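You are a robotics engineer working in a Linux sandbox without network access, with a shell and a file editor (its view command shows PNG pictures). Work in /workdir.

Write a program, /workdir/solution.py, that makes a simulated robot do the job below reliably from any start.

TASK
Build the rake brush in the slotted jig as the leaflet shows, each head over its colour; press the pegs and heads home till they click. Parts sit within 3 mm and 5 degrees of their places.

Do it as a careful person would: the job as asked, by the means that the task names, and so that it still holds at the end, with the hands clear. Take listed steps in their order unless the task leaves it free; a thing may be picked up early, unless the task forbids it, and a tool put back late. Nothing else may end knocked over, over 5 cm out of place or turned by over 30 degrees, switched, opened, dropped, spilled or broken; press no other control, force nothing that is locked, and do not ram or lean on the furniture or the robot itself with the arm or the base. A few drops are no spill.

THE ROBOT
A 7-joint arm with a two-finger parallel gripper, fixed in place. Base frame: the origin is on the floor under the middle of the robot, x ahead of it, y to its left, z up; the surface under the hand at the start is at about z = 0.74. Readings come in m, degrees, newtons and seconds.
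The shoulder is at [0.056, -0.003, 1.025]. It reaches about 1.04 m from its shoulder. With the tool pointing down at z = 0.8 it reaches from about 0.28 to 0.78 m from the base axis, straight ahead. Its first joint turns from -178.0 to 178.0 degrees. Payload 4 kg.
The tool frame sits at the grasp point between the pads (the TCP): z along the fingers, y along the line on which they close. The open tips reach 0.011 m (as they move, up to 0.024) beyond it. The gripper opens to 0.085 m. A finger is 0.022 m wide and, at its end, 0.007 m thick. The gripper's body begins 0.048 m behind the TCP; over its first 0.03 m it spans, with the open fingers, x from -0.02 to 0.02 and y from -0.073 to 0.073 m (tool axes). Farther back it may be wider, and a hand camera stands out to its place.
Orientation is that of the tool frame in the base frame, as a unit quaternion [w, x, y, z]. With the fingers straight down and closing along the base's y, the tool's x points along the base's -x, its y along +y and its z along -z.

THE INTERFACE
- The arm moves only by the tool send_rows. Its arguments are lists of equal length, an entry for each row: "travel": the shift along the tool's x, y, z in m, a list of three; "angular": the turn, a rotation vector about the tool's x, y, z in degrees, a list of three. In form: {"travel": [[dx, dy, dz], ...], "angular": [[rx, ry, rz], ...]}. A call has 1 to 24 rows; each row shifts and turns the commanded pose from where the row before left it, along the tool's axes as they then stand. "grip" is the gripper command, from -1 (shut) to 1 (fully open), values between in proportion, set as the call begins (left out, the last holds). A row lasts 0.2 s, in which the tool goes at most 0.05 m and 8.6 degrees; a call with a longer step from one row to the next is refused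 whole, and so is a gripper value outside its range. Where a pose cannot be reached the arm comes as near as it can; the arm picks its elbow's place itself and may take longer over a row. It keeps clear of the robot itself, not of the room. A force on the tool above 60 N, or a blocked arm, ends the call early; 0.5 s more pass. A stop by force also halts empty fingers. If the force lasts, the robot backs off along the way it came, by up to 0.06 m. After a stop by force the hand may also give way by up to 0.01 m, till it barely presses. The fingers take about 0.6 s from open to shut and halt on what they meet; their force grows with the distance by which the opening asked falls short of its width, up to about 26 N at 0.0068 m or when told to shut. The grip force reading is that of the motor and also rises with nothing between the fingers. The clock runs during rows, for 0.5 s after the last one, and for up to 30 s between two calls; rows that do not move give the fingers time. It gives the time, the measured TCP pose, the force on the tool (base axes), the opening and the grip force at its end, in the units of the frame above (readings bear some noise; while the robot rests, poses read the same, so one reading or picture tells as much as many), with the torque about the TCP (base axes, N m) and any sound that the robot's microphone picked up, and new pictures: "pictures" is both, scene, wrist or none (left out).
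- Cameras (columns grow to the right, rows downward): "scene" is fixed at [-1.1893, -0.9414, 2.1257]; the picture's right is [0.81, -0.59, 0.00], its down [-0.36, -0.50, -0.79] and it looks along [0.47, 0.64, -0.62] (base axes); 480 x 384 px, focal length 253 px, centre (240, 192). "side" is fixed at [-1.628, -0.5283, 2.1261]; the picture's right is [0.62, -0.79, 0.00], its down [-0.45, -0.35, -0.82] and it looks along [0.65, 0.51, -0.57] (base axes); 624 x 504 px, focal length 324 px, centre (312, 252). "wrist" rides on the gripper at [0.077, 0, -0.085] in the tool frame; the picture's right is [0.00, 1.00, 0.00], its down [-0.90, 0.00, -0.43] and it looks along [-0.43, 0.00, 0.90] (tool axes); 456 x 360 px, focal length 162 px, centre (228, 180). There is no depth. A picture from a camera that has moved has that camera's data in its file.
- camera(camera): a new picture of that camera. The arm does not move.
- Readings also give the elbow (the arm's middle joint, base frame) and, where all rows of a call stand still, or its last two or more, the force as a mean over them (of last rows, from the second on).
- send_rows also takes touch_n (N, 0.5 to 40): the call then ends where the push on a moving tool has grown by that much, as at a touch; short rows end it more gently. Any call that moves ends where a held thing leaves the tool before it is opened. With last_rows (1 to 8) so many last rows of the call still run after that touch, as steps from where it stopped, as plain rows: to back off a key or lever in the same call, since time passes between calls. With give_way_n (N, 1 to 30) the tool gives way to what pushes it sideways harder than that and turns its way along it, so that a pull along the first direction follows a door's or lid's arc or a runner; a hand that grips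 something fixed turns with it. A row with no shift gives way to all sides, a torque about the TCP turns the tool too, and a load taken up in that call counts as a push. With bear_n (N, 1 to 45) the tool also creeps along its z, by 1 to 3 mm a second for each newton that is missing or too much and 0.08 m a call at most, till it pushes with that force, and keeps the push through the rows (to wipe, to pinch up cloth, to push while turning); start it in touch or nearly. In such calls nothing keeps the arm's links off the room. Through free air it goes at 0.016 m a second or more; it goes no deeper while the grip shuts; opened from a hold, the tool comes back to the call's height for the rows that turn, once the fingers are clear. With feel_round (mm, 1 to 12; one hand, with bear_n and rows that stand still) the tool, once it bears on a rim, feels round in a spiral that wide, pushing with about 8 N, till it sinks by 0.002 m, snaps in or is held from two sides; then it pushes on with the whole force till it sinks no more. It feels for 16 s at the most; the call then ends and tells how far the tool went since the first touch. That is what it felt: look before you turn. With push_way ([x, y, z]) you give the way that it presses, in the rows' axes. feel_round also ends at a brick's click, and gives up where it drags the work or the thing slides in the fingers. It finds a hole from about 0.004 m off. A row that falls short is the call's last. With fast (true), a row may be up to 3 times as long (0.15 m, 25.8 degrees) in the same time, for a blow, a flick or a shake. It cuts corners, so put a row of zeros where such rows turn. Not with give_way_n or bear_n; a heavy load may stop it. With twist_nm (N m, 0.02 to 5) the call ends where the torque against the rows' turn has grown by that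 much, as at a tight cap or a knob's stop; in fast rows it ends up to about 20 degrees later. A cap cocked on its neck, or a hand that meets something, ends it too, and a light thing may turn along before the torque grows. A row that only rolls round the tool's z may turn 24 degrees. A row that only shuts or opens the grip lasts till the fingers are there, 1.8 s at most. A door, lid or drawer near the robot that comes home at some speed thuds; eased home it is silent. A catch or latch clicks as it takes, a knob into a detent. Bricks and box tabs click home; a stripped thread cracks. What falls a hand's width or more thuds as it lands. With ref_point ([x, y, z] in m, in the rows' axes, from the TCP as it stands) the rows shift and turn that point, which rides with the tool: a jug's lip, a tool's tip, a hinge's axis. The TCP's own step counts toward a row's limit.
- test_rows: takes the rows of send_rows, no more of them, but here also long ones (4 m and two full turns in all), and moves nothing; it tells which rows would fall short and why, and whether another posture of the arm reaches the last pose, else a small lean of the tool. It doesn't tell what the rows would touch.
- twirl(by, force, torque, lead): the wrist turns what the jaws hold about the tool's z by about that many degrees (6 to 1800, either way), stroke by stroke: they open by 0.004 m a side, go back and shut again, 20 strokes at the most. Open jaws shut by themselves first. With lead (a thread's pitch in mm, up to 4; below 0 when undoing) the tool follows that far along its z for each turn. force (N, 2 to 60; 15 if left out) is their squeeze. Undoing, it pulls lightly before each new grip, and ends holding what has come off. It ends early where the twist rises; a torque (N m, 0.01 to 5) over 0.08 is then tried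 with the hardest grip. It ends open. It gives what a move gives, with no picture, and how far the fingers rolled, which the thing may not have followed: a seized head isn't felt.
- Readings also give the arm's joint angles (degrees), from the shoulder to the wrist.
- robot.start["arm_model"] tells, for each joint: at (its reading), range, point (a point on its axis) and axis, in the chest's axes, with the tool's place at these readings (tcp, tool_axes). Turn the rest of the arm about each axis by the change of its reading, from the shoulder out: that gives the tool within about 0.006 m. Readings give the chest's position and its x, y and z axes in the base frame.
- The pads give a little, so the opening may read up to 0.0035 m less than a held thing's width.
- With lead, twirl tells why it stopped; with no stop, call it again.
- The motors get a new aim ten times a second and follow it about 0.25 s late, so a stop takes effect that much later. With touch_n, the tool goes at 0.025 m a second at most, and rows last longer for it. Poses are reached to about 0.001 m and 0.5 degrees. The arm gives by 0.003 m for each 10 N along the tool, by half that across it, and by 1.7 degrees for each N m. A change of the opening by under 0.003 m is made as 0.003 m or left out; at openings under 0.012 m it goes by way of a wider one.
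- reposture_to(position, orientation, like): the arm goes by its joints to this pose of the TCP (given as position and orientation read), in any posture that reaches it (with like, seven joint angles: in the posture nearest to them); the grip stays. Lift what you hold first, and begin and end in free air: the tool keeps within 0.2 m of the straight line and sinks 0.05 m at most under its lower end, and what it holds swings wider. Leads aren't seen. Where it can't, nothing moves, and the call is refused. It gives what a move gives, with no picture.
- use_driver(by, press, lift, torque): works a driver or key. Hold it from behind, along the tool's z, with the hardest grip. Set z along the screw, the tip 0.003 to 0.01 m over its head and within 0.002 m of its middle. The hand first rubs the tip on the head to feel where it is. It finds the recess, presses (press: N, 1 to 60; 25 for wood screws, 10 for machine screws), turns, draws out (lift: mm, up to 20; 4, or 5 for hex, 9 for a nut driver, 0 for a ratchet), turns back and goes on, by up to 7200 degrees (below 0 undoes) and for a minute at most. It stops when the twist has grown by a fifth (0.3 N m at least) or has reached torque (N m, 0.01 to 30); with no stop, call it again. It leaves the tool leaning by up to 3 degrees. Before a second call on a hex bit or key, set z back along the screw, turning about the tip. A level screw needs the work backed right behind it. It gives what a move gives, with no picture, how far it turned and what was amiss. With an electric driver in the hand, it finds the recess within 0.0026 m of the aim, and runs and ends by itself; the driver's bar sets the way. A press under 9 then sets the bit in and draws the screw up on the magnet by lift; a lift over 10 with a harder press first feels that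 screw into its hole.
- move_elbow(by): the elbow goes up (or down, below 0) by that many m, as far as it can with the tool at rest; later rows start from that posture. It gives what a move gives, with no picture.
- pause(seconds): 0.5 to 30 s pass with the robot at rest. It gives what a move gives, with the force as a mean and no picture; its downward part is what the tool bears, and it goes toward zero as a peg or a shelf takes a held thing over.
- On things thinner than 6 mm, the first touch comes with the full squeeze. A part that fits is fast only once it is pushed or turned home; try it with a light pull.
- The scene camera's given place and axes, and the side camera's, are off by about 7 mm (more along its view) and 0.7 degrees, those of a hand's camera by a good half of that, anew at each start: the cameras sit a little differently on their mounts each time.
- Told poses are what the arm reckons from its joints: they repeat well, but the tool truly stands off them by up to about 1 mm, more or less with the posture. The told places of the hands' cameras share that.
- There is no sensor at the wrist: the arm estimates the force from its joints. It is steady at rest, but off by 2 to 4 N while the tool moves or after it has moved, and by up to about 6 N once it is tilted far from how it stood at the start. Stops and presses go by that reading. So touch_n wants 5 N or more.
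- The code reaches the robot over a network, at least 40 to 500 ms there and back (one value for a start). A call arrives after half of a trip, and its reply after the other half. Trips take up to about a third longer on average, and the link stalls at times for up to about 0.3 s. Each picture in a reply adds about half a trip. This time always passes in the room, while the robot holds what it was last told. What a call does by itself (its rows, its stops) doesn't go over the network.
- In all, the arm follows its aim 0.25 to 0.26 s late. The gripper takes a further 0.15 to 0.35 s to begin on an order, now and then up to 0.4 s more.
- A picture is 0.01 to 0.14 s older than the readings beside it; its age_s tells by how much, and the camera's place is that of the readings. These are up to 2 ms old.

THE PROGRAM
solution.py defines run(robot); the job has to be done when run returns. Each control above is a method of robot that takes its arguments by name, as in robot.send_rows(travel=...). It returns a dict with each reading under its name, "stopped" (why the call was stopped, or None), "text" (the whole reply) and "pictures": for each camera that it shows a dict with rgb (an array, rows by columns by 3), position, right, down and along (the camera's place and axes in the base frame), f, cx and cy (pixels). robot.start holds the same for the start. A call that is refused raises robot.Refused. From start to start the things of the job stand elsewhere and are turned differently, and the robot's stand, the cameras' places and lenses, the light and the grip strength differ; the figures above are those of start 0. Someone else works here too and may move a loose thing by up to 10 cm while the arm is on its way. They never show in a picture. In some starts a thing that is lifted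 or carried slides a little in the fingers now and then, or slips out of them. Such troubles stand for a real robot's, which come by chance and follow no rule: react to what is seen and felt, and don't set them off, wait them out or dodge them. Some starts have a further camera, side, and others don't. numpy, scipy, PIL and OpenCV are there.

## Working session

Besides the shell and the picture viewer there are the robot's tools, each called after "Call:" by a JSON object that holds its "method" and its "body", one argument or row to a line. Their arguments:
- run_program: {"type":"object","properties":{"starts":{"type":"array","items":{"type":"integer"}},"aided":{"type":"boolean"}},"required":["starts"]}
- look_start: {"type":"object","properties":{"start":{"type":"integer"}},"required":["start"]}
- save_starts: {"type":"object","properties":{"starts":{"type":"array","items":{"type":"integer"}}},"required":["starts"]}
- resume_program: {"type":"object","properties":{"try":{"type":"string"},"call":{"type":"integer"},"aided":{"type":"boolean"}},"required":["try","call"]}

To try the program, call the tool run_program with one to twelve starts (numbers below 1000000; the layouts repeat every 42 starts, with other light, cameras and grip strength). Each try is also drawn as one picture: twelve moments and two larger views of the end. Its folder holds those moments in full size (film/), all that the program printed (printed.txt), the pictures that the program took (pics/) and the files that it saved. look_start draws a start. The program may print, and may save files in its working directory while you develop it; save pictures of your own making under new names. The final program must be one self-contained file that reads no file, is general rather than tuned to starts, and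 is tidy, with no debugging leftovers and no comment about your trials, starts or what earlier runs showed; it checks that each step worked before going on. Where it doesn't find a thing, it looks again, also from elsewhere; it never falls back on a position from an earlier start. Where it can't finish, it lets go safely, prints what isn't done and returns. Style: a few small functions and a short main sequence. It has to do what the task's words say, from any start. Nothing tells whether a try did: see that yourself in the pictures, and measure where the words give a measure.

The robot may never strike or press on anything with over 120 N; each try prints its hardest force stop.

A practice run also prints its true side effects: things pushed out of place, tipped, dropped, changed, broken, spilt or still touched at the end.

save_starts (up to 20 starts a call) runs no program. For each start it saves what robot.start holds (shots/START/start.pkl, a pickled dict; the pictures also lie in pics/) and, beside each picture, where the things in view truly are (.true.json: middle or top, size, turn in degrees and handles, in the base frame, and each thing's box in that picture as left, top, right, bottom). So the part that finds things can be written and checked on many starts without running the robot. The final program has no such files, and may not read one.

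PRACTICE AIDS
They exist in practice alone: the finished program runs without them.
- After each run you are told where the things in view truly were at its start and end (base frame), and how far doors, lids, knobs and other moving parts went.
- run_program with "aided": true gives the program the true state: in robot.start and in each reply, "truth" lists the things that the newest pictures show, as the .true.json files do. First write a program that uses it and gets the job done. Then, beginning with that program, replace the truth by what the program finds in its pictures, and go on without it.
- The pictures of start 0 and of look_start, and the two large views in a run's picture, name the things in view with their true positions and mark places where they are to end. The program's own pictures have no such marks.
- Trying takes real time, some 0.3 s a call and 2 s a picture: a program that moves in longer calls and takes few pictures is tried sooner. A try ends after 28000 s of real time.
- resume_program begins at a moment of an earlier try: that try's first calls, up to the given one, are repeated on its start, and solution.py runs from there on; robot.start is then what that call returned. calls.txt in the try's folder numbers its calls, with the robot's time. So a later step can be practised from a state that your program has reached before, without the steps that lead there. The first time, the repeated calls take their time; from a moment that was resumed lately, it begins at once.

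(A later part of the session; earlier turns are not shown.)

View /workdir/runs/049_start36/film.png

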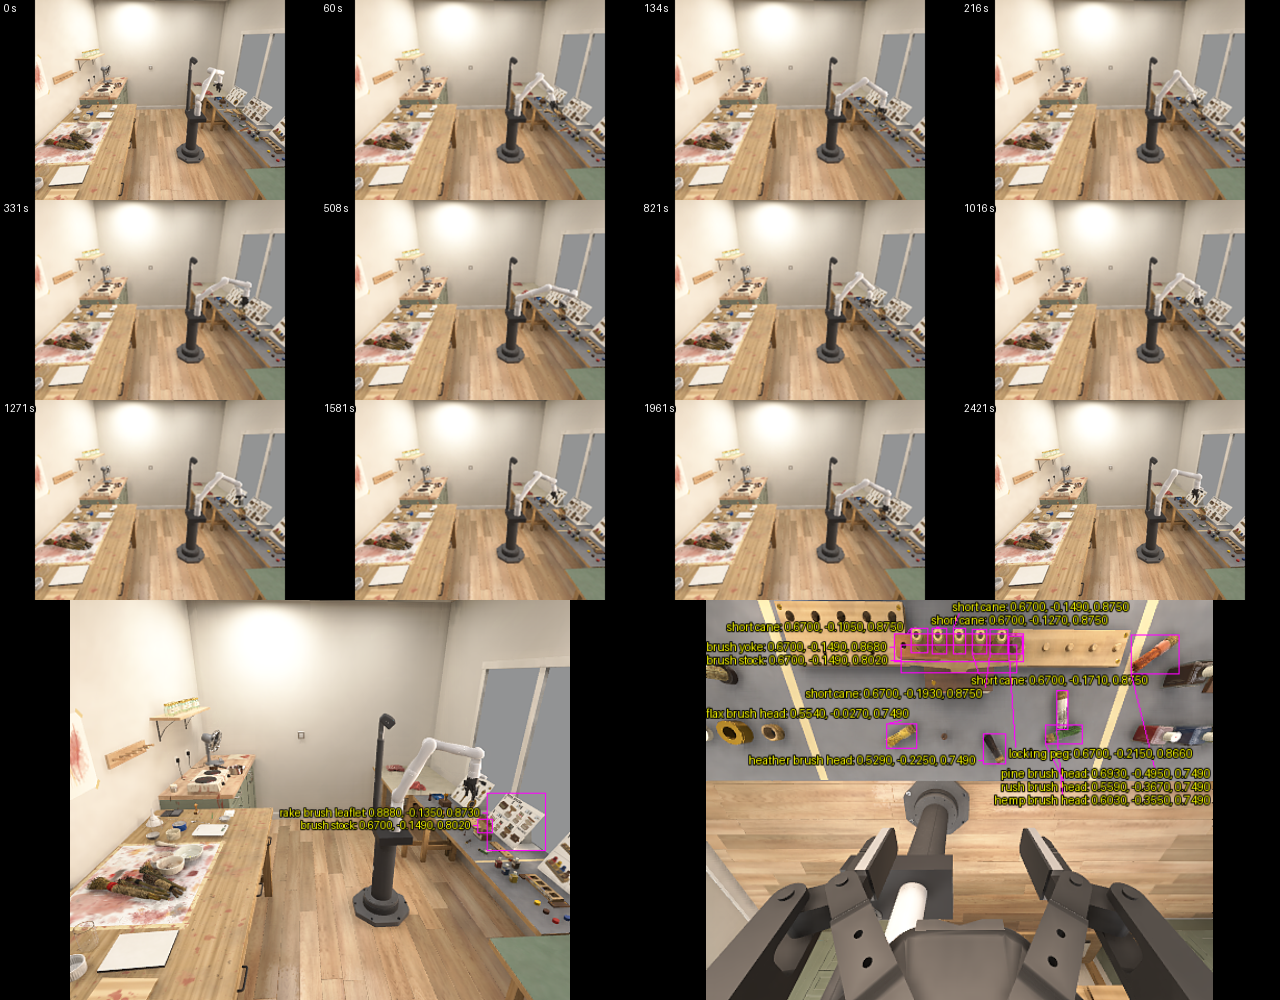

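```bash
cd /workdir/dev; cat t60.py; cat src/45_parts.py src/55_look.py
```

```text
exec(open('/workdir/dev/t20.py').read().split("if __name__")[0])
import sys
D=dump(sys.argv[1]); want=eval(sys.argv[2]); out=[]
for n,c in want:
    e=min(D,key=lambda e:abs(e['n']-n)); p=e['pic']; u,v=p.project(np.array(c)/1000.)
    z=3; im=cv2.warpAffine(e['shot']['rgb'][...,::-1].copy(),np.array([[z,0,228-z*u],[0,z,180-z*v]]),(456,360),flags=cv2.INTER_CUBIC)
    im=np.clip(im*(110/max(np.median(im),1)),0,255).astype('u1'); cv2.putText(im,str(e['n']),(5,20),0,.7,(0,255,255),2); out.append(im)
while len(out)%3: out.append(0*out[0])
cv2.imwrite('/tmp/z.png',np.vstack([np.hstack(out[i:i+3]) for i in range(0,len(out),3)]))

# ---------------------------------------------------------------- finding the parts

# Log brightness, warmth and greenness relative to the mat; spreads of brightness, along and across the hue.
STUFFS = {
    "mat": (-0.05, 0.005, 0, 0.16, 0.022, 0.01), "tape": (0.38, 0.33, 0.09, 0.1, 0.08, 0.022),
    "walnut": (-0.25, 0.44, -0.01, 0.35, 0.1, 0.022), "beech": (0.2, 0.47, 0.07, 0.22, 0.08, 0.016),
    "cherry": (-0.15, 0.66, 0, 0.4, 0.14, 0.025), "cane": (-0.3, 0.62, 0.17, 0.28, 0.15, 0.035),
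    "peg": (-0.42, 0.35, -0.01, 0.24, 0.11, 0.016), "twine": (-0.28, 0.55, 0.12, 0.3, 0.14, 0.022),
    "flax": (-0.14, 0.8, 0.255, 0.27, 0.24, 0.026), "pine": (-0.4, 1.0, -0.05, 0.26, 0.27, 0.05),
    "rush": (-0.58, 0.17, 0.32, 0.28, 0.13, 0.032), "heather": (-0.87, 0.14, -0.02, 0.32, 0.07, 0.016),
    "hemp": (0.2, 0.115, 0.025, 0.27, 0.045, 0.01)}
STUFF_NUMBER = {name: i for i, name in enumerate([*STUFFS, "other"])}
TO_SHADES = np.array([[1 / 3, 1, -0.5], [1 / 3, 0, 1], [1 / 3, -1, -0.5]], "f4")


def blur(image, sigma):
    return cv2.GaussianBlur(image.astype("f4"), (0, 0), sigma)


def likelihood(shade, stuff):
    light, warm, green, *spread = STUFFS[stuff]
    a, b = unit(np.array([warm, green]))
    scale = np.float32(np.array([[1, 0, 0], [0, a, -b], [0, b, a]]) / spread)
    off, redder = (shade[..., :3] - np.float32([light, warm, green])) @ scale, unit(TO_SHADES[0] @ scale)
    burnt = shade[..., 3] > 0.5  # The red is at the camera's limit there, and may truly be stronger.
    off[burnt] -= np.outer(np.minimum(off[burnt] @ redder, 0), redder)
    fall = 1 / (1 + np.einsum("...i,...i", off, off) / 7)
    return fall ** 5 / np.float32(np.prod(spread))


class View:
    """A picture, or a cut from it, in colours relative to the mat's."""

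    def __init__(self, camera, focal, centre, shade, open_view):
        self.camera, self.focal, self.centre, self.shade, self.open_view = camera, focal, centre, shade, open_view
        pixels = grid(*map(range, open_view.shape))[..., ::-1]
        self.rays = np.float32(np.dstack([(pixels - centre) / focal, np.ones(open_view.shape)]) @ camera[:3, :3].T)
        self.empty = np.full(open_view.shape, 9, "f4"), np.full(open_view.shape, STUFF_NUMBER["other"], "u1")

    project = Picture.project

    def render(self, solids, onto=None):
        """For each pixel, the depth at which it meets these solids and the number of the stuff there."""
        depth, stuff = (layer.copy() for layer in onto or self.empty)
        for solid in solids:
            seen_at = self.project(corners(solid))
            (u0, v0), (u1, v1) = np.clip([seen_at.min(0), seen_at.max(0) + 2], 0, 9999).astype(int)
            window = np.s_[v0:v1, u0:u1]
            if depth[window].size:
                met = hit(self.camera[:3, 3], self.rays[window], solid)
                stuff[window][met < depth[window]] = STUFF_NUMBER[solid.stuff]
                depth[window] = np.minimum(depth[window], met)
        return depth, stuff

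    def cut(self, point, size, pixels=128):
        """The square round a point, about that many metres wide."""
        zoom = pixels / size * apply(inv(self.camera), point)[2] / self.focal
        shift = pixels / 2 - zoom * self.project(point)
        warp = np.c_[zoom * np.eye(2), shift]
        return View(self.camera, zoom * self.focal, zoom * self.centre + shift,
                    *(cv2.warpAffine(image, warp, (pixels, pixels)) for image in (self.shade, self.open_view)))

    def evidence(self, kind, behind):
        """For each stuff of a kind, how far each pixel speaks for it (1) or against it (-1)."""
        if not hasattr(self, "likely"):
            self.likely = {stuff: likelihood(self.shade, stuff) for stuff in STUFFS}
        near = {stuff: cv2.dilate(np.uint8(behind == i), np.ones((5, 5))) for stuff, i in STUFF_NUMBER.items()}
        expected = sum(near[stuff] * self.likely[stuff] for stuff in STUFFS) + 0.5
        anything = sum(self.likely.values())
        usable = (self.open_view > 0.99) & (behind != STUFF_NUMBER["other"])
        own = {s.stuff for s in kind.solids}
        expected += sum(3 * likelihood(4 * self.shade, stuff) for stuff in own)  # rims, half mixed with the mat
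        mine = sum(self.likely[stuff] for stuff in own)
        foreign = 0.15 * (anything - mine)
        return {stuff: usable * (self.likely[stuff] - expected - 0.5 * foreign) / (mine + expected + foreign)
                for stuff in own}


def view_of(picture, fixed):
    view = View(picture.camera, picture.focal, picture.centre, np.log(picture.rgb + 8) @ TO_SHADES, picture.open_view)
    view.fixed = view.render(fixed)
    small, mat = view.shade[::4, ::4], ((view.fixed[1] == STUFF_NUMBER["mat"]) & (view.open_view > 0))[::4, ::4]
    level = np.median(small[mat], 0) if mat.any() else small.mean((0, 1))
    for _ in range(3):
        weight = (mat * np.exp(-np.sum(((small - level) / (0.4, 0.12, 0.06)) ** 2, -1)))[..., None] + 1e-9
        mean = np.sum(weight * small, (0, 1)) / weight.sum()
        level = (blur(weight * small, 8) + 1e-3 * mean) / (blur(weight, 8)[..., None] + 1e-3)
    view.shade = view.shade - cv2.resize(np.float32(level), view.shade.shape[1::-1])
    light, warm, green = np.moveaxis(view.shade, 2, 0)
    glare = (picture.rgb.max(-1) > 235) & (light > 0.1) & (warm < 0.1) & (green < 0.045)
    view.shade[glare, 1:] = STUFFS["hemp"][1:3]
    view.shade = np.dstack([view.shade, (picture.rgb[..., 0] > 245) & ~glare])
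    view.open_view = view.open_view * ~(glare & (blur(view.fixed[1] == STUFF_NUMBER["tape"], 1) > 0.1))
    return view


def middle_of(kind, where):
    return apply(where, kind.length / 2 * Z)


def lying(kind, x=0.0, y=0.0, yaw=0.0):
    """The pose of a part that lies flat on the mat with its middle at (x, y)."""
    R = np.eye(3) if kind is YOKE else turn(Y, 90)
    height = -min(corners(s)[:, 2].min() for s in placed(pose(R), kind.solids))
    return pose(turn(Z, yaw), (x, y, height)) @ pose(R, -kind.length / 2 * R[:, 2] * (1, 1, 0))


def propped(kind, where):
    return middle_of(kind, where)[2] > middle_of(kind, lying(kind))[2] + 0.002


def likely_places(kind, views, others, count, near=None):
    """The flat poses that match best in a map of the mat, drawn from all the views."""
    step, flat = 0.002, lying(kind)
    height = middle_of(kind, flat)[2]
    ground = grid(np.arange(-0.27, 0.3, step), np.arange(-0.46, 0.46, step), [height])[:, :, 0]
    if near is not None:
        ground = grid(*[np.arange(-0.11, 0.11, step)] * 2, [height])[:, :, 0] + near * (1, 1, 0)
    ground[..., 2] += floor_under(ground)
    maps, total = {s.stuff: 0 for s in kind.solids}, 10
    for view in views:
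        depth, behind = view.render(others, view.fixed)
        pixels, sight = view.project(ground), ground - view.camera[:3, 3]
        weight = sample(view.open_view * (behind != STUFF_NUMBER["other"]), pixels)
        weight = weight * (sample(depth, pixels) > sight @ view.camera[:3, 2] - 0.012)
        weight *= sight[..., 2] ** 6 / np.sum(sight ** 2, -1) ** 5
        total += weight
        for stuff, evidence in view.evidence(kind, behind).items():
            maps[stuff] += weight * sample(evidence, pixels)
    around, yaws = grid(*[np.arange(-45, 46) * step] * 2, [height])[:, :, 0], np.arange(0, 360, 10)
    match = np.zeros((len(yaws),) + ground.shape[:2], "f4")
    for layer, yaw in zip(match, yaws):
        for stuff in maps:
            solids = [s for s in placed(lying(kind, yaw=yaw), kind.solids) if s.stuff == stuff]
            shape = np.any([distance(around, s) < 0 for s in solids], 0)
            layer += correlate(maps[stuff] / total, shape) / np.sqrt(shape.sum())
    places = []
    for _ in range(count):
        k, i, j = np.unravel_index(match.argmax(), match.shape)
        places.append(raised(lying(kind, *ground[i, j, :2], yaws[k]), ground[i, j, 2] - height))
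        match[np.cos(np.radians(yaws - yaws[k])) > 0.7, max(i - 8, 0):i + 9, max(j - 8, 0):j + 9] = -1e9
    return places


def align(kind, where, cuts, freedom):
    """Shifts and turns a pose till the part's outline fits in the cuts; gives it with the fit's worth."""
    middle, stiffness = pose(p=middle_of(kind, where)), np.array(freedom) ** -2.0
    x = np.zeros(6)
    for sigma in (5, 4, 3, 2, 2, 1.5, 1.2, 1.2):
        H, g, votes = np.diag(stiffness), -stiffness * x, {s.stuff: [] for s in kind.solids}
        solids = placed(middle @ nudged(x) @ inv(middle) @ where, kind.solids)
        for cut, ground, evidence in cuts:
            depth, stuff = cut.render(solids)
            inside, shown = depth < 9, (depth < ground + 0.004) | (depth == 9)
            depth = blur(depth * inside, sigma) / (blur(inside, sigma) + 1e-6)
            for name, speaks in evidence.items():
                mask, sure = stuff == STUFF_NUMBER[name], np.abs(speaks) * shown
                votes[name] += [speaks[mask & (sure > 0)]]
                dv, du = np.gradient(blur(mask, sigma))
                rim = np.hypot(du, dv) > 0.03 / sigma
                slope = np.c_[du[rim], dv[rim]] @ cut.camera[:3, :2].T
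                slope -= np.sum(slope * cut.rays[rim], 1, keepdims=True) * cut.camera[:3, 2]
                slope *= -cut.focal / np.maximum(depth[rim, None], 0.02)
                lever = cut.camera[:3, 3] + cut.rays[rim] * depth[rim, None] - middle[:3, 3] - x[:3]
                J = np.c_[slope, np.cross(lever, slope)]
                H += J.T @ (J * blur(sure, sigma)[rim, None])
                g += J.T @ blur(sure * ((speaks > 0) * 1.0 - mask), sigma)[rim]
        x = x + np.linalg.solve(H, g)
    worth = np.mean([sum(map(np.sum, v)) / (sum(map(len, v)) + 100) for v in votes.values()])
    return middle @ nudged(x) @ inv(middle) @ where, worth


def cuts_round(kind, where, views, known):
    """For the nearest views: a cut round the part, the depth of what is known there, and the evidence."""
    middle, cuts = middle_of(kind, where), []
    size = 2 * max(norm(corners(s) - middle, axis=1).max() for s in placed(where, kind.solids)) + 0.035
    for view in sorted(views, key=lambda v: norm(v.camera[:3, 3] - middle)):
        ahead = apply(inv(view.camera), middle)[2] > 0.04
        if len(cuts) < 5 and ahead and sample(blur(view.open_view, 4), view.project(middle[None]))[0] > 0.3:
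            cut = view.cut(middle, size)
            ground, behind = cut.render(known)
            cuts.append((cut, ground, cut.evidence(kind, behind)))
    return cuts


def fit_lying(kind, guess, views, known):
    """The pose and the fit's worth; a part lies flat unless it is clearly seen propped up on something."""
    cuts, sliding = cuts_round(kind, guess, views, known), (0.05, 0.05, 1e-6, 1e-5, 1e-5, 0.5)
    ahead = guess[:3, 0 if kind is YOKE else 2]
    middle, yaw = middle_of(kind, guess), np.degrees(np.arctan2(ahead[1], ahead[0]))
    guesses = [raised(lying(kind, *middle[:2], yaw + about), floor)
               for about in ((0, 180) if kind is CANE else (0,)) for floor in {0, floor_under(middle)}]
    flat, worth = max((align(kind, guess, cuts, sliding) for guess in guesses), key=lambda fit: fit[1])
    rocking = 0.5 if kind is PEG or kind in HEADS else 0.05
    free, free_worth = align(kind, flat, cuts, (0.05, 0.05, 0.01, rocking, rocking, 0.5))
    gaps = np.minimum(clearance(np.array([flat, free]), balls_in(kind.solids), known),
                      middle_of(kind, flat)[0] - TABLE_EDGE - 0.01)
    leaning = propped(kind, free) and abs(middle_of(kind, free)[2] - middle_of(kind, flat)[2]) > 0.003
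    if leaning and (free_worth > worth + 0.03 or gaps[0] < -0.003):
        return free, free_worth + 30 * min(gaps[1] + 0.005, 0)
    if kind is PEG and free[2, 2] > 0.1:
        flat, worth = align(kind, flat @ PEG_ON_ITS_TIP, cuts, sliding)
    return flat, worth + 30 * min(gaps[0] + 0.005, 0)


def fit_standing(kind, where, views, known):
    """How well a part that stands in a known place fits the views."""
    return align(kind, where, cuts_round(kind, where, views, known), (1e-3, 1e-3, 1e-6, 1e-5, 1e-5, 1e-5))[1]


def find(kind, views, fixed, others, near=None):
    """The pose of the best match for this kind among the views, and its worth."""
    fits = []
    for place in likely_places(kind, views, others, 3, near):
        fits.append(fit_lying(kind, place, views, fixed + others))
        if fits[-1][1] > 0.45:
            break
    return max(fits, key=lambda fit: fit[1])


# ---------------------------------------------------------------- looking

class Bench:
    """The robot at its bench, with what is known of the things there."""

    def __init__(self, robot):
        self.arm, self.eye = Arm(robot), np.eye(4)
        self.fixed, self.parts, self.held = [], [], None
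        self.leaflet = self.first_leaflet = None

    def set_leaflet(self, foot):
        self.leaflet, self.fixed = foot, FIXED + placed(foot, LEAFLET)

    def loose(self):
        return [part for part in self.parts if not part.mounted and not part.racked]

    def others(self, but=None):
        return [solid for part in self.parts if part is not but for solid in part.solids()]

    def solids(self, but=None):
        return self.fixed + self.others(but)

    def picture(self):
        picture = Picture(self.arm.rest(1, pictures="wrist")["pictures"]["wrist"], self.arm.opening, self.arm.q)
        picture.camera = self.arm.frame(picture.q) @ picture.told @ self.eye
        return picture

    def views(self, pictures):
        return [view_of(picture, self.fixed) for picture in pictures]

    def go(self, goals, costs):
        """Travels to the cheapest of these tool poses that has room and is within reach."""
        room = clearance(goals, self.arm.balls(), self.solids()) > 0.015
        best = self.arm.kinematics.cheapest(goals, np.where(room, costs, np.inf), self.arm.q)
        if not best:
            raise Trouble("no free pose is within reach")
        self.arm.travel(goals[best[0]], best[1], self.solids())

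    def look(self, target, away, lean=0 * Z, roll=None, at=None):
        """A picture of the target from about so far away; the hand leans by the rotation vector "lean" (degrees)."""
        slant, side, spin, farther = choices((0, 12, 25, 40, 55), range(0, 360, 45), range(0, 360, 30), (1, 1.25, 1.6))
        R = turn(lean, norm(lean)) @ turn(Z, side) @ turn(Y, slant) @ turn(Z, spin - side) @ DOWN
        cameras = target - (away * farther)[:, None] * R[:, :, 2]
        costs = slant / 15 + 2 * farther + np.where((slant == 0) & (side > 0), np.inf, 0)
        if roll is not None:
            costs += 2 - 2 * np.cos(np.radians(spin - roll))
        if at is not None:
            costs += 3 * np.any([hit(target, cameras - target, solid) < 1 for solid in self.solids(at)], 0)
        self.go(pose(R, cameras - R @ CAMERA_MOUNT[:3, 3]), costs)
        return self.picture()


def spot_bench(bench, overviews, heading):
    """Adds a look over the table from high up; gives the bench's rough pose if its colours and edges both fit."""
    bench.arm.rebase(np.eye(4))
    bench.fixed = [box("other", (0.8, 0, TABLE_HEIGHT), (0.6, 1.5, 0.15))]
    bench.go(pose(turn(Z, heading)) @ pose(turn(Y, -20) @ turn(Z, [180]) @ DOWN, (0.6, 0, TABLE_HEIGHT + 0.38)), 0)
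    overviews.append(bench.picture())
    fits = []
    for worth, guess in guess_bench(overviews):
        bench.arm.rebase(guess)
        place, _, _, share = calibrate(overviews, bench.arm)
        fits.append((worth + share, place))
    worth, place = max(fits, key=lambda fit: fit[0])
    if worth < 1.15:
        raise Trouble("the jig isn't in sight")
    return place


def scan(bench, away=0.27):
    """Pictures of the whole mat."""
    loose = box("other", (0, 0, 0.04), (0.25, 0.45, 0.04))
    spots = [(-0.04, y, 0) for y in (0.27, 0.09, -0.09, -0.27)] + [(0.13, y, 0) for y in (-0.27, -0.09, 0.09, 0.27)]
    bench.fixed.append(loose)
    try:
        return [bench.look(np.array(spot), away, -15 * Y, roll=180) for spot in spots]
    finally:
        bench.fixed.pop()


def measure_bench(bench, place, zoom):
    """Fixes the bench frame, the camera's seat and the leaflet's place; gives the pictures taken for it."""
    bench.arm.rebase(place)
    leaflet_somewhere = [solid._replace(half=solid.half + (0.02, 0.11, 0)) for solid in LEAFLET]
    bench.fixed = FIXED + placed(pose(p=0.1 * X), leaflet_somewhere)
    pictures = scan(bench, 0.27 / zoom)
    for lean, roll in ((-35 * X - 20 * Y, 180), (8 * X, 270), (35 * X - 20 * Y, 180), (-8 * X, 90)):
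        pictures.append(bench.look(0.046 * Z, 0.2 / zoom, lean, roll))
    pictures.append(bench.look(LABEL.pose[:3, 3], 0.22 / zoom, -42 * Y, roll=90))
    place, bench.eye, offsets, share = calibrate(pictures, bench.arm)
    if share < 0.5:
        raise Trouble("the jig's place couldn't be measured")
    bench.arm.rebase(place, offsets)
    for picture in pictures:
        picture.camera = bench.arm.frame(picture.q) @ picture.told @ bench.eye
    bench.first_leaflet = find_leaflet(pictures, pose(p=0.12 * X), 0.12)
    bench.set_leaflet(bench.first_leaflet)
    return pictures


def read_label(pictures):
    """The kinds of head that the coloured squares on the jig ask for, from right to left."""
    square = choices([-0.037], np.linspace(-0.005, 0.005, 5), np.linspace(0.025, 0.035, 5)).T
    spots = square + np.outer(ROW, Y)[:, None]
    wanted = np.array([STUFFS[colour][:3] for colour in COLOURS])
    for picture in sorted(pictures, key=lambda p: angle_between(p.camera[:3, 3] - LABEL.pose[:3, 3], -X)):
        shades = np.median(np.log(sample(picture.rgb, picture.project(spots)) + 8) @ TO_SHADES, 1)
        misfit = norm((shades - shades.mean(0))[:, None] - (wanted - wanted.mean(0)), axis=2)
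        squares, heads = linear_sum_assignment(misfit ** 2)
        if misfit[squares, heads].max() < 0.4:
            return [HEADS[i] for i in heads]
    raise Trouble("the colours on the jig couldn't be read")


def survey(bench):
    """Finds the bench and reads its label, from ever new viewpoints if need be; gives pictures and heads."""
    overviews = [bench.picture()]
    for heading, zoom in ((0, 1), (45, 1.1), (-45, 0.9), (85, 1.05), (-85, 0.95), (20, 1), (-20, 1.15)):
        try:
            pictures = measure_bench(bench, spot_bench(bench, overviews, heading), zoom)
            return pictures, read_label(pictures)
        except Trouble as trouble:
            print(f"Looking again: {trouble}.")
    raise Trouble("the jig wasn't found")


def find_parts(bench, pictures):
    """Finds all the parts that lie about, the larger and gaudier ones first."""
    views = bench.views(pictures)
    for part in bench.loose():
        part.racked = part.rack is not None and fit_standing(part.kind, part.rack, views, bench.solids(part)) > -0.15
        part.pose = part.rack if part.racked else None
    for part in sorted(bench.loose(), key=lambda part: (part.kind is PEG, part.kind not in HEADS)):
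        where, worth = find(part.kind, views, bench.fixed, bench.others(part))
        part.pose = where if worth > 0.1 else None


def look_over(bench):
    """Finds the leaflet and the loose parts anew."""
    pictures = scan(bench)
    bench.set_leaflet(find_leaflet(pictures, shifted(bench.leaflet, 0.009 * X), 0.02))
    find_parts(bench, pictures)


def look_closely(bench, part):
    """Two pictures of a lying part, from either side of its length."""
    middle = middle_of(part.kind, part.pose)
    return bench.views([bench.look(middle, 0.16, side * 18 * length_of(part), at=part) for side in (1, -1)])


def locate(bench, part):
    """Measures where a part lies now; searches near by, then all over, if it isn't where it was."""
    kind = part.kind
    for away in (0.27, 0.22, 0.3, 0.25):
        if part.pose is None:
            part.pose, _ = find(kind, bench.views(scan(bench, away)), bench.fixed, bench.others(part))
        views = look_closely(bench, part)
        where, worth = fit_lying(kind, part.pose, views, bench.solids(part))
        if worth < 0.45:
            near_by = find(kind, views, bench.fixed, bench.others(part), middle_of(kind, where))
            where, worth = max((where, worth), near_by, key=lambda fit: fit[1])
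        moved = norm(middle_of(kind, where) - middle_of(kind, part.pose))
        part.pose = where if worth > 0.25 else None
        if worth > 0.25 and moved < 0.03:
            return
    raise Lost(f"the {kind.name} wasn't found")
```

```bash
cd /workdir; awk '/located peg \[105/{f=1} f{print}' runs/049_start36/log.txt | cut -c1-170 | head -130
```

```text
  located peg [105.0, 267.0, 7.0] no truth 2.6s
== make room for peg
  plan_parking True 2.1s
  pick cost 4.1 w6/16 [110.0, 272.0, 27.0] z [ 0.08  0.1  -0.99] goal [-140.0, 150.0, 7.0] put z [-0.13 -0.   -0.99]
   #319 t573 send {'grip': -0.61} [41.8, 290.0, 90.5] w16.4 [0.0, -0.7, -0.0]  
   #320 t576 repo  [75.5, 281.8, 76.9] w16.4 [-0.6, 0.2, 0.3]  
   #321 t580 repo  [109.6, 271.9, 62.5] w16.4 [-0.6, -0.3, 1.5]  
   #322 t582 send {'touch_n': 7} [109.6, 271.7, 27.4] w16.4 [-0.4, 0.4, 1.7]  
   #323 t583 send {'grip': -1.0} [109.6, 271.6, 27.4] w5.2 [-0.4, 0.5, 1.7]  
   #324 t584 send  [109.9, 271.6, 62.6] w5.2 [-0.3, -0.4, -0.9]  
   #325 t587 repo  [31.1, 230.4, 62.2] w5.2 [0.9, 1.4, 0.3]  
   #326 t590 repo  [-47.3, 190.2, 63.0] w5.2 [-0.4, -0.1, 1.0]  
   #327 t594 repo  [-126.3, 150.1, 63.4] w5.2 [-0.1, -1.9, -0.2]  
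   #328 t596 send {'touch_n': 7} [-126.2, 150.4, 42.9] w5.2 [-1.1, 1.3, 1.3] stopped in row 2: TOUCH; the commanded pose now lies on the row's line, as far along as th 
   #329 t596 send  [-126.3, 150.3, 42.9] w5.2 [-1.2, 1.3, 1.5]  
   #330 t598 send {'grip': -0.65} [-126.3, 150.2, 42.8] w14.8 [0.2, 1.1, 0.5]  
   #331 t599 send  [-120.8, 150.0, 82.3] w14.8 [1.4, 1.5, -1.1]  
   #332 t600 send  [-121.2, 150.9, 122.4] w14.8 [-1.3, -0.5, -1.5]  
   #333 t602 send  [-121.3, 150.7, 152.0] w14.8 [0.4, -0.4, 0.1]  
   #334 t603 send {'grip': 1.0} [-121.2, 150.7, 151.7] w85.3 [0.4, -0.4, 0.1]  
== mount peg
   #335 t607 repo  [-187.2, 162.8, 91.0] w85.3 [1.5, 2.4, -0.2]  
   #336 t608 send  [-187.0, 163.1, 90.8] w85.3 [1.6, 2.4, -0.2]  
   #337 t612 repo  [-186.9, 136.7, 91.1] w85.3 [-2.7, -1.0, -0.5]  
   #338 t613 send  [-186.8, 136.9, 91.0] w85.3 [-2.6, -0.9, -0.6]  
    fit peg 0.24 [-122.0, 151.0, 6.0]
    fit peg 0.29 [-121.0, 158.0, 7.0]
    fit peg 0.09 [-112.0, 140.0, 6.0]
    fit peg 0.24 [-122.0, 150.0, 6.0]
  find peg 0.29 [-121.0, 158.0, 7.0] 0.7s
  located peg [-121.0, 158.0, 7.0] no truth 3.7s
  pick cost 4.0 w13/30 [-100.0, 150.0, 29.0] z [-0.35  0.15 -0.92] goal [0.0, 66.0, 113.0] put z [-0.   -0.92 -0.38]
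   #339 t616 send {'grip': -0.29} [-186.8, 136.9, 91.0] w30.4 [-2.7, -0.9, -0.6]  
   #340 t619 repo  [-158.2, 140.7, 82.5] w30.4 [-1.8, 0.1, -0.8]  
   #341 t622 repo  [-129.3, 145.4, 73.1] w30.4 [0.1, 1.5, 0.1]  
   #342 t626 repo  [-100.2, 149.6, 63.8] w30.4 [-1.2, -0.0, 0.3]  
   #343 t628 send {'touch_n': 7} [-100.1, 150.0, 37.0] w30.4 [1.6, 0.3, 1.3] stopped in row 2: TOUCH; the commanded pose now lies on the row's line, as far along as th 
!! pick something is in the way at the peg
   #344 t629 send  [-99.5, 150.0, 66.9] w30.4 [-1.1, 0.7, -0.2]  
   #345 t631 send {'grip': 1.0} [-99.5, 150.1, 66.7] w85.3 [-0.7, 0.6, 0.2]  
   #346 t636 repo  [-115.4, 180.4, 90.0] w85.3 [0.9, -0.9, -1.4]  
   #347 t639 repo  [-131.6, 210.1, 113.3] w85.3 [-0.9, -0.1, 0.1]  
   #348 t642 repo  [-146.6, 239.9, 136.3] w85.3 [-0.3, -1.5, 0.6]  
   #349 t645 repo  [-161.7, 269.9, 160.3] w85.3 [-0.4, -1.1, -1.0]  
   #350 t646 send  [-162.0, 269.9, 159.7] w85.3 [-1.3, -1.2, -0.7]  
   #351 t650 repo  [-162.5, 90.0, 159.9] w85.3 [-1.2, 0.2, 0.5]  
   #352 t651 send  [-162.4, 90.3, 159.9] w85.3 [-1.2, 0.3, 0.6]  
   #353 t656 repo  [-162.2, -90.9, 159.1] w85.3 [-1.1, 1.6, 2.4]  
   #354 t657 send  [-162.3, -90.2, 159.3] w85.3 [-1.1, 1.7, 2.5]  
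   #355 t661 repo  [-162.8, -270.1, 159.3] w85.3 [-1.2, -0.3, 0.2]  
   #356 t662 send  [-162.7, -269.8, 159.6] w85.3 [-1.1, -0.3, 0.2]  
   #357 t667 repo  [18.2, -231.6, 162.5] w85.3 [-1.4, -0.5, 0.3]  
   #358 t668 send  [17.9, -231.6, 162.1] w85.3 [-1.4, -0.6, 0.2]  
   #359 t672 repo  [-9.9, -89.2, 224.4] w85.3 [-0.1, -2.2, -0.9]  
   #360 t672 send  [-9.8, -89.7, 224.5] w85.3 [-2.1, -3.2, -0.3]  
   #361 t678 repo  [17.2, 128.9, 192.1] w85.3 [-0.1, -1.7, 1.3]  
   #362 t679 repo  [17.2, 129.1, 161.9] w85.3 [-0.4, -1.7, 1.6]  
   #363 t680 send  [17.4, 129.0, 162.2] w85.3 [-0.4, -1.8, 1.7]  
   #364 t684 repo  [7.6, 269.2, 158.4] w85.3 [-0.1, 0.2, 0.5]  
   #365 t685 send  [7.5, 269.3, 158.5] w85.3 [-0.2, 0.3, 0.5]  
leaflet [120.0, 16.2, 0.0]
    fit hemp head 0.73 [-67.0, -205.0, 9.0]
  find hemp head 0.73 [-67.0, -205.0, 9.0] 2.6s
    fit heather head 0.6 [-141.0, -75.0, 9.0]
  find heather head 0.6 [-141.0, -75.0, 9.0] 1.7s
    fit rush head 0.64 [-111.0, -217.0, 9.0]
  find rush head 0.64 [-111.0, -217.0, 9.0] 1.7s
    fit pine head 0.58 [23.0, -345.0, 9.0]
  find pine head 0.58 [23.0, -345.0, 9.0] 1.7s
    fit flax head 0.54 [-120.0, 130.0, 9.0]
  find flax head 0.54 [-120.0, 130.0, 9.0] 1.8s
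    fit peg 0.22 [-120.0, 160.0, 10.0]
    fit peg 0.22 [-23.0, -9.0, 52.0]
    fit peg 0.36 [36.0, -18.0, 52.0]
  find peg 0.36 [36.0, -18.0, 52.0] 2.1s
== mount peg
   #366 t700 repo  [7.2, 269.4, 188.1] w85.3 [0.2, -0.7, -0.1]  
   #367 t704 repo  [8.8, 53.6, 188.2] w85.3 [-0.1, -1.5, 1.4]  
   #368 t705 repo  [8.7, 53.3, 169.0] w85.3 [0.8, 1.3, 0.6]  
   #369 t706 send  [8.8, 53.3, 169.1] w85.3 [0.8, 1.3, 0.6]  
   #370 t709 repo  [8.7, 54.5, 203.6] w85.3 [0.4, 0.4, -1.1]  
   #371 t711 repo  [-22.3, 22.7, 204.1] w85.3 [-0.3, -0.7, -1.5]  
   #372 t714 repo  [-52.8, -8.5, 204.0] w85.3 [0.6, -1.3, -0.0]  
   #373 t715 repo  [-52.4, -8.4, 113.8] w85.3 [-1.4, -0.1, 2.5]  
   #374 t716 send  [-52.4, -8.4, 114.3] w85.3 [-1.3, 0.3, 2.4]  
    fit peg 0.19 [33.0, -20.0, 52.0]
    fit peg 0.19 [22.0, -22.0, 53.0]
    fit peg 0.16 [23.0, -12.0, 53.0]
    fit peg 0.19 [-32.0, 36.0, 52.0]
  find peg 0.19 [22.0, -22.0, 53.0] 1.2s
   #375 t722 repo  [-149.7, 270.3, 110.7] w85.3 [0.5, -1.9, 0.7]  
   #376 t723 send  [-149.7, 270.3, 110.7] w85.3 [0.5, -1.9, 0.6]  
   #377 t727 repo  [-149.5, 89.8, 110.6] w85.3 [-1.5, 0.6, 0.8]  
   #378 t728 send  [-149.4, 90.0, 110.5] w85.3 [-1.6, 0.6, 0.8]  
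   #379 t733 repo  [-149.8, -89.4, 110.4] w85.3 [1.7, -0.5, 0.3]  
   #380 t734 send  [-149.6, -89.2, 110.9] w85.3 [1.7, -0.4, 0.3]  
   #381 t738 repo  [-149.7, -269.9, 110.8] w85.3 [-0.3, -0.9, 1.4]  
   #382 t739 send  [-149.5, -269.7, 111.1] w85.3 [-1.9, -0.2, 0.5]  
   #383 t744 repo  [20.5, -269.6, 111.1] w85.3 [-1.4, -1.0, 1.5]  
   #384 t745 send  [20.4, -269.6, 111.3] w85.3 [-1.4, -0.9, 1.4]  
   #385 t750 repo  [57.8, -156.0, 120.5] w85.3 [-0.2, -2.7, 0.1]  
   #386 t751 send  [57.7, -156.2, 120.5] w85.3 [-0.3, -2.8, 0.1]  
   #387 t754 repo  [57.3, -154.5, 210.5] w85.3 [-0.1, -1.3, -1.0]  
   #388 t757 repo  [16.5, 51.5, 210.8] w85.3 [0.7, -0.8, 0.6]  
   #389 t758 repo  [16.6, 51.6, 166.5] w85.3 [-1.2, -1.9, 3.0]  
   #390 t759 send  [16.8, 51.7, 167.0] w85.3 [-1.1, -1.9, 3.1]  
   #391 t763 repo  [18.9, 161.2, 138.6] w85.3 [-1.9, -1.7, 1.7]  
   #392 t765 repo  [20.5, 270.1, 110.9] w85.3 [-0.6, -3.8, 0.8]  
   #393 t766 send  [20.6, 270.1, 110.9] w85.3 [-0.7, -3.8, 0.8]  
    fit peg 0.33 [-121.0, 159.0, 10.0]
    fit peg 0.23 [-25.0, -13.0, 53.0]
    fit peg 0.24 [-24.0, -9.0, 52.0]
  find peg 0.33 [-121.0, 159.0, 10.0] 2.1s
   #394 t772 repo  [-168.5, 202.5, 96.5] w85.3 [1.5, 0.1, 0.1]  
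   #395 t773 send  [-168.5, 202.5, 96.6] w85.3 [2.0, -0.1, -0.4]  
   #396 t777 repo  [-179.3, 219.7, 78.1] w85.3 [-1.0, -0.9, -0.5]  
   #397 t778 send  [-179.4, 219.7, 78.2] w85.3 [-1.0, -0.9, -0.4]  
    fit peg 0.29 [-121.0, 159.0, 10.0]
    fit peg 0.29 [-121.0, 160.0, 10.0]
    fit peg 0.14 [-220.0, 266.0, 6.0]
    fit peg 0.04 [-220.0, 238.0, 6.0]
  find peg 0.29 [-121.0, 160.0, 10.0] 0.6s
  located peg [-121.0, 159.0, 10.0] no truth 24.2s
== make room for peg
  plan_parking True 1.8s
  pick cost 3.2 w41/58 [-119.0, 161.0, 27.0] z [-0.07  0.06 -1.  ] goal [-120.0, 50.0, 7.0] put z [-0. -0. -1.]
   #398 t782 send {'grip': 0.36} [-179.4, 219.7, 78.1] w58.4 [-1.0, -0.9, -0.4]  
   #399 t784 repo  [-149.1, 191.5, 70.2] w58.4 [-2.2, -0.2, -0.8]  
   #400 t787 repo  [-119.2, 161.6, 62.3] w58.4 [-0.4, 1.4, 0.2]  
   #401 t789 send {'touch_n': 7} [-119.2, 161.5, 26.8] w58.4 [0.1, -0.2, 2.3]  
```

```bash
cd /workdir/dev; grep "^   #" ../runs/049_start36/log.txt | sed -n '402,410p' | cut -c1-120; python t60.py 049_start36 "[(336,(-121,152,10)),(338,(-121,152,10)),(395,(-121,152,10)),(397,(-121,152,10)),(430,(-120,30,10)),(985,(-120,20,10))]"; cat src/50_plan.py
```

```text
   #402 t791 send {'grip': -1.0} [-118.8, 161.5, 27.2] w12.7 [0.7, 0.3, 2.8]  
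   #403 t792 send  [-119.6, 160.8, 62.3] w12.7 [0.2, -0.3, -2.2]  
   #404 t795 repo  [-117.1, 30.3, 59.1] w12.7 [0.2, 1.4, -0.7]  
   #405 t797 send {'touch_n': 7} [-116.6, 30.0, 26.8] w12.7 [-0.1, -0.9, 3.0] stopped in row 2: TOUCH; the commanded pos
   #406 t798 send  [-116.4, 30.1, 26.8] w12.7 [-0.0, -0.9, 2.6]  
   #407 t799 send {'grip': -0.49} [-116.4, 30.1, 26.8] w21.6 [0.1, -0.8, 2.4]  
   #408 t800 send  [-116.6, 30.3, 67.0] w21.6 [-0.7, -0.6, -2.4]  
   #409 t802 send  [-116.7, 30.8, 107.1] w21.6 [-0.2, -1.3, 0.6]  
   #410 t803 send  [-116.9, 31.2, 137.3] w21.6 [-0.9, -0.3, -0.7]  


# ---------------------------------------------------------------- choosing grasps

class Part:
    """A part of the brush, with its pose as last known (None: not found) and the pose meant for it."""

    def __init__(self, kind, place=0.0, rack=None):
        self.kind, self.home = kind, pose(p=(0, place, kind.home))
        self.pose = self.rack = rack
        self.racked, self.mounted, self.seated = rack is not None, False, False
        self.attempts, self.parked = 0, False

    def solids(self):
        return [] if self.pose is None else placed(self.pose, self.kind.solids)


# A hold is the part's pose in the tool frame once the fingers have shut; a gape is their opening before that.
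Grasps = namedtuple("Grasps", "tools holds costs width")
Plan = namedtuple("Plan", "cost width gape hold pick pick_posture goal put_posture")
HOVER, LOOSE = 0.035, 0.009


def length_of(part):
    """The level direction in which a lying part is longest."""
    return unit(part.pose[:3, 1 if part.kind in (STOCK, YOKE) else 2] * (1, 1, 0))


def spins(kind, step):
    """The turns about its own axis after which a part looks the same."""
    return pose(turn(Z, np.arange(0, 360, 180 if kind in (STOCK, YOKE) else step)))


def tools_at(R, middle, bite, width):
    """Tool poses whose tips reach by "bite" beyond a middle, as far as the mat lets them; and that bite."""
    overhang = 0.011 * np.abs(R[:, 2, 0]) + (width / 2 + 0.011) * np.abs(R[:, 2, 1]) + 0.0018
    deepest = (middle[:, 2] - floor_under(middle) - overhang) / np.maximum(-R[:, 2, 2], 0.1)
    bite = np.minimum(bite, deepest - 0.3 * (0.012 - bite))
    return pose(R, middle + (bite - tip_reach(width))[:, None] * R[:, :, 2]), bite


def side_grasps(kind, where, least_bite=-1):
    """Grasps across a part's length."""
    low, high = kind.grippable
    frames = where @ spins(kind, 15) @ (pose(np.array([Z, X, Y]).T, 0.0085 * Z) if kind is YOKE else np.eye(4))
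    places = np.linspace(low, high, 1 + int((high - low) / (0.0149 if kind is YOKE else 0.0029)))
    frame, place, lean, bite, side = choices(range(len(frames)), places, np.arange(0, 151, 7.5),
                                             (0.012, 0.007, 0.002), (0, 180))
    frames = frames[frame.astype(int)]
    R = frames[:, :3, :3] @ turn(Y, lean) @ DOWN @ turn(Z, side)
    tools, bite = tools_at(R, frames[:, :3, 3] + place[:, None] * frames[:, :3, 2], bite, kind.width)
    along, lean = np.arange(low, high, 0.001), np.radians(lean)[:, None]
    across, behind = (along - place[:, None]) * np.sin(lean), (along - place[:, None]) * np.cos(lean) + bite[:, None]
    on_pad = (np.abs(across) < 0.0105) & (behind > 0.0005) & (behind < 0.035)
    contact = on_pad.sum(1)
    lever = np.abs((on_pad * along).sum(1) / np.maximum(contact, 1) - kind.balance)
    shallow = np.maximum(0.006 - (behind * on_pad).max(1), 0)
    slant = 2 * np.abs(R[:, 2, 1]) + 0.8 * (1 + R[:, 2, 2])
    costs = 0.06 * np.maximum(20 - contact, 0) + 25 * lever + 200 * shallow + slant
    usable = (R[:, 2, 2] < -0.4) & (contact > 6) & (bite > least_bite)
    return Grasps(tools[usable], inv(tools[usable]) @ where, costs[usable], kind.width)


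def end_grasps(kind, where):
    """Grasps from end to end, for a round part that lies too close to something for one across it."""
    spin, aside, bite, side = choices(np.arange(0, 360, 7.5), np.arange(-3, 4) * 0.003, (0.012, 0.005), (0, 180))
    R = where[:3, :3] @ turn(Z, spin) @ turn(X, 90) @ turn(Z, side)
    tools, bite = tools_at(R, middle_of(kind, where) + aside[:, None] * R[:, :, 0], bite, kind.length)
    costs = 2.5 + 80 * np.abs(aside) - 60 * bite + 1 + R[:, 2, 2]
    usable = (R[:, 2, 2] < -0.6) & (bite > 0.001) & (kind not in (STOCK, YOKE))
    return Grasps(tools[usable], inv(tools[usable]) @ where, costs[usable], kind.length)


def askew(grasps, count=8000):
    """Some of these grasps made askew and off centre, leaving it to the fingers to draw the part straight."""
    chosen = RANDOM.permutation(np.resize(np.arange(len(grasps.costs)), count * bool(len(grasps.costs))))
    skew, off = RANDOM.uniform(-1, 1, (2, len(chosen)))
    tips = grasps.tools[chosen] @ pose(p=tip_reach(grasps.width) * Z)
    tools = (pose(turn(Z, 30 * skew) @ tips[:, :3, :3], tips[:, :3, 3])
             @ pose(p=np.outer(0.006 * off, Y) - tip_reach(grasps.width) * Z))
    costs = grasps.costs[chosen] + 0.5 + 2 * skew ** 2 + 0.5 * off ** 2
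    return Grasps(tools, grasps.holds[chosen], costs, grasps.width)


def rough_grasps(kind, where):
    """All the grasps that will do for moving a part to a better spot."""
    anywhere = kind._replace(grippable=(0.001, 0.065)) if kind is CANE else kind
    grasps = [side_grasps(anywhere, where), end_grasps(kind, where)]
    if kind is PEG:
        shank = side_grasps(kind._replace(width=0.0055, grippable=(0.001, 0.024)), where, least_bite=0.002)
        grasps.append(shank._replace(costs=shank.costs + 1.5))
    return grasps + [askew(g) for g in grasps if kind not in (STOCK, YOKE)]


def above_the_mat(solids):
    return [s for s in solids if s.stuff not in ("mat", "tape")]


def tightness(stacks, balls, solids):
    """A cost for passing close to things at any of these stacks of poses; infinite for no room."""
    gaps = np.full(len(stacks[0]), 0.005)
    for poses in stacks:
        free = gaps > 0.0006
        if free.any():
            gaps[free] = np.minimum(gaps[free], clearance(poses[free], balls, solids, 0.005))
    return np.where(gaps > 0.0006, 4 * np.exp(-np.abs(gaps) / 0.001), np.inf)


def room_for(tools, opening, solids, own=()):
    """The tightness for the hand at these poses and above them; "own" are the solids between the fingers."""
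    balls, things = hand_balls(opening), above_the_mat(solids)
    cost = np.where(clearance(tools, balls, [MAT], 0.004) > 0.0006, 0, np.inf)
    for heights, obstacles in (((0, 0.015, 0.04, 0.08, 0.13), things), ((0, 0.006, 0.015), own)):
        free = np.isfinite(cost)
        cost[free] += tightness([raised(tools[free], h) for h in heights], balls, obstacles)
    return cost


def plan_move(arm, own, grasps, goals, solids, limit):
    """The best way, under that limit of cost, to take a part with the solids "own" to one of the goals; or None."""
    steep = -grasps.holds[:, 2, :3] @ goals[:, 2, :3].T
    stretch = arm.kinematics.stretch(raised(grasps.tools, HOVER / 2))
    costs = np.where(steep > 0.35, (grasps.costs + stretch)[:, None] + 1.5 * (1 - steep), np.inf)
    gapes = np.clip(grasps.width + np.array([0.017, 0.026, 0.011, 0.006]), 0.0125, FULL_OPENING)
    order = np.argsort(costs.min(1))
    best = None
    for batch in np.array_split(order, 1 + len(order) // 200):
        if not len(batch) or costs[batch[0]].min() + 0.8 > limit:
            break
        shut = room_for(grasps.tools[batch], grasps.width, solids)
        tight = np.maximum([room_for(grasps.tools[batch], gape, solids, own) for gape in gapes], shut)
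        cost = costs[batch] + tight.min(0)[:, None]
        i, j = np.nonzero(cost < limit)
        puts = goals[j] @ inv(grasps.holds[batch[i]])
        tight_put = np.maximum(room_for(puts, grasps.width, solids), room_for(puts, grasps.width + LOOSE, solids))
        cost = cost[i, j] + tight_put + arm.kinematics.stretch(puts)
        chosen = [k for k in np.argsort(cost)[:30] if cost[k] < limit]
        if not chosen:
            continue
        gape, i, j = gapes[tight.argmin(0)[i[chosen]]], batch[i[chosen]], j[chosen]
        q_pick, pick_strain = arm.kinematics.postures(raised(grasps.tools[i], HOVER / 2), arm.q)
        q_put, put_strain = arm.kinematics.postures(raised(puts[chosen], HOVER / 2), q_pick, calm=0.5)
        cost = cost[chosen] + pick_strain + put_strain
        k = cost.argmin()
        if cost[k] < limit:
            limit = cost[k]
            best = Plan(limit, grasps.width, gape[k], grasps.holds[i[k]], grasps.tools[i[k]], q_pick[k],
                        goals[j[k]], q_put[k])
    return best


def plan_mounting(arm, part, where, solids, limit):
    kind = part.kind
    goals = raised(part.home, kind.release - kind.home) @ spins(kind, 30 if kind is PEG else 90)
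    return plan_move(arm, placed(where, kind.solids), side_grasps(kind, where), goals, solids, limit)


def free_spots(arm, part, solids):
    """Free spots on the mat from which the part can well be mounted, the best first."""
    kind = part.kind
    places = choices((-0.15, -0.12, -0.09), np.arange(-0.27, 0.28, 0.03), (0, 90, 270)).T
    spots = np.array([lying(kind, *place) for place in places])
    gaps = clearance(spots, balls_in(kind.solids), above_the_mat(solids), 0.04)
    middles = np.array([middle_of(kind, spot) for spot in spots])
    appeal = (100 * gaps - 2 * norm(middles - middle_of(kind, part.pose), axis=1) - 2 * np.abs(middles[:, 1])
              - 10 * np.abs(middles[:, 0] + 0.12))
    for limit in (4.5, 7):
        for i in np.argsort(-appeal)[:12]:
            if gaps[i] > 0.01 and plan_mounting(arm, part, spots[i], solids, limit):
                yield spots[i]


def plan_parking(arm, part, solids, later=()):
    """A move to a free spot from which the part can well be mounted, also once the "later" solids stand."""
    best = None
    for spot in islice(free_spots(arm, part, [*solids, *later]), 1):
        for grasps in rough_grasps(part.kind, part.pose):
            goals = raised(spot, 0.0005) @ spins(part.kind, 15)
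            best = plan_move(arm, part.solids(), grasps, goals, solids, best.cost if best else 14) or best
    return best


def pushed(middle, contacts, slides):
    """The motions of a part after each quarter of the way, as it follows points on it that are pushed along."""
    motions, step = [pose(p=0 * slides)], slides / 4
    for k in range(4):
        point = contacts + k * step
        lever = (point - motions[-1][:, :3] @ [*middle, 1]) * (1, 1, 0)
        twist = np.cross(lever, step) / (0.07 ** 2 + np.sum(lever ** 2, 1, keepdims=True))
        motions.append(pose(Rotation.from_rotvec(twist).as_matrix(), point + step) @ pose(p=-point) @ motions[-1])
    return motions[1:]


def remoteness(arm, part, motions):
    """How much too far out the wrist would be, for a hand that leans along the part after these motions."""
    wrists = middle_of(part.kind, part.pose) + np.outer(np.linspace(-0.25, 0.25, 9), length_of(part))
    reach = wrists @ motions[:, :2, :3].transpose(0, 2, 1) + motions[:, None, :2, 3] - arm.kinematics.points[1, :2]
    return np.maximum(norm(reach, axis=2).min(1) - 0.67, 0)


def rate_shoves(arm, part, solids, heading, length, aside, gap, lean_x, lean_y, spin):
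    """For these strokes of the shut fingers: their first poses, their shifts, their costs and which have room."""
    things, hand = above_the_mat(solids), hand_balls(0)
    balls = balls_in(part.solids())
    middle = np.average(balls[:, :3], 0, balls[:, 3] ** 3)
    ways, across, lean = turn(Z, heading) @ X, turn(Z, heading) @ Y, np.c_[lean_x, lean_y, 0 * spin]
    offsets = aside * (0.055 if part.kind is YOKE else 0.008)
    in_line = np.abs((balls[:, :3] - middle) @ across.T - offsets) < balls[:, 3:] + 0.009
    behind = np.max(np.where(in_line, (middle - balls[:, :3]) @ ways.T + balls[:, 3:], -1), 0)
    contacts = middle - behind[:, None] * ways + offsets[:, None] * across
    starts, strokes = contacts - gap[:, None] * ways, (length + gap - 0.008)[:, None] * ways
    tools, _ = tools_at(Rotation.from_rotvec(np.radians(lean)).as_matrix() @ turn(Z, spin) @ DOWN, starts, 0.012, 0)
    tools[:, :2, 3] = (starts - tip_reach(0) * tools[:, :3, 2])[:, :2]
    way_in = [tools @ pose(p=-back * Z) for back in (0, 0.02, 0.05, 0.08)]
    way_on = [shifted(tools, share * strokes) for share in (0.25, 0.5, 0.75, 1)]
    motions = pushed(middle, contacts, 0.9 * length[:, None] * ways)
    ends = motions[-1][:, :3] @ [*middle, 1]
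    room = [clearance(raised(motion, 0.002), balls, things, 0.04) for motion in motions]
    gaps = [clearance(poses, hand, things, 0.002) for poses in way_in + way_on]
    gaps += [clearance(tools, hand, [MAT] + part.solids()) + 0.001, middle[2] - floor_under(starts),
             np.min(room, 0) + 0.005, ends[:, 0] - TABLE_EDGE - 0.05, behind + 0.1]
    gaps += [arm.kinematics.spare(poses) - 0.014 for poses in (tools, way_on[-1])]
    lack = np.maximum(0.002 - np.array(gaps), 0)
    gain = 60 * room[-1] + 25 * length + 20 * np.minimum(norm(ends, axis=1), 0.22) - ways[:, 0]
    glancing = np.abs((ways @ length_of(part)) * (across @ length_of(part)))
    overlap = -np.min([clearance(shifted(tools, (gap + on)[:, None] * ways), hand, part.solids(), 0.005)
                       for on in (0.003, 0.008, 0.013)], 0)
    costs = (100 * remoteness(arm, part, motions[-1]) - gain + np.abs(aside) + 12 * glancing ** 2 + 50 * gap
             + norm(lean, axis=1) / 60 + 400 * (lack.max(0) + lack.mean(0)) - 700 * np.minimum(overlap, 0.005))
    return tools, strokes, costs, lack.max(0) < 0.0014


def plan_shove(arm, part, solids):
    """The shut fingers' first pose, its posture and the level stroke that push a part into the open; or None."""
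    low, high = np.array([(-180, 0.025, -1, 0.008, -55, -55, -180), (540, 0.12, 1, 0.03, 55, 55, 540)])
    guesses, found = RANDOM.uniform(low, high, (2500, 7)), []
    for spread in (0.07, 0.06, 0.05, 0.04, 0.03, 0.02, 0.01):
        tools, strokes, costs, free = rate_shoves(arm, part, solids, *guesses.T)
        found += [(tools, strokes, np.where(free, costs, np.inf))]
        best = guesses[np.argsort(costs)[:60]]
        scatter = RANDOM.normal(0, spread, (12, 60, 7)) * (300, 0.4, 5, 0.06, 200, 200, 400)
        guesses = np.vstack([best, np.clip(best + scatter, low, high).reshape(-1, 7)])
    tools, strokes, costs = map(np.concatenate, zip(*found))
    best = arm.kinematics.cheapest(tools, costs, arm.q)
    return best and (tools[best[0]], best[1], strokes[best[0]])


def plan_nudge(bench, part):
    """Like a shove, but it moves the leaflet back a little from a part at its foot, as far as is harmless."""
    foot, middle = bench.leaflet, apply(inv(bench.leaflet), middle_of(part.kind, part.pose))
    length = min(0.025, 0.035 - norm((foot - bench.first_leaflet)[:3, 3]))
    if length < 0.008 or middle[0] < -0.04 or abs(middle[1]) > 0.22:
        return None
    y, lean, spin = choices(np.arange(-0.19, 0.2, 0.02), (-10, 0, 10, 20), range(0, 360, 30))
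    tips = foot @ pose(turn(Y, lean) @ turn(Z, spin) @ DOWN, np.outer(y, Y) + (-0.002, 0, 0.024))
    tools = tips @ pose(p=-tip_reach(0) * Z)
    stroke = (length + 0.004) * foot[:3, 0]
    costs = 15 * np.abs(y - 0.7 * middle[1]) + room_for(tools, 0, bench.solids())
    costs += room_for(shifted(tools, stroke), 0, FIXED + bench.others() + placed(shifted(foot, stroke), LEAFLET))
    best = bench.arm.kinematics.cheapest(tools, costs, bench.arm.q)
    return best and (tools[best[0]], best[1], stroke)
```

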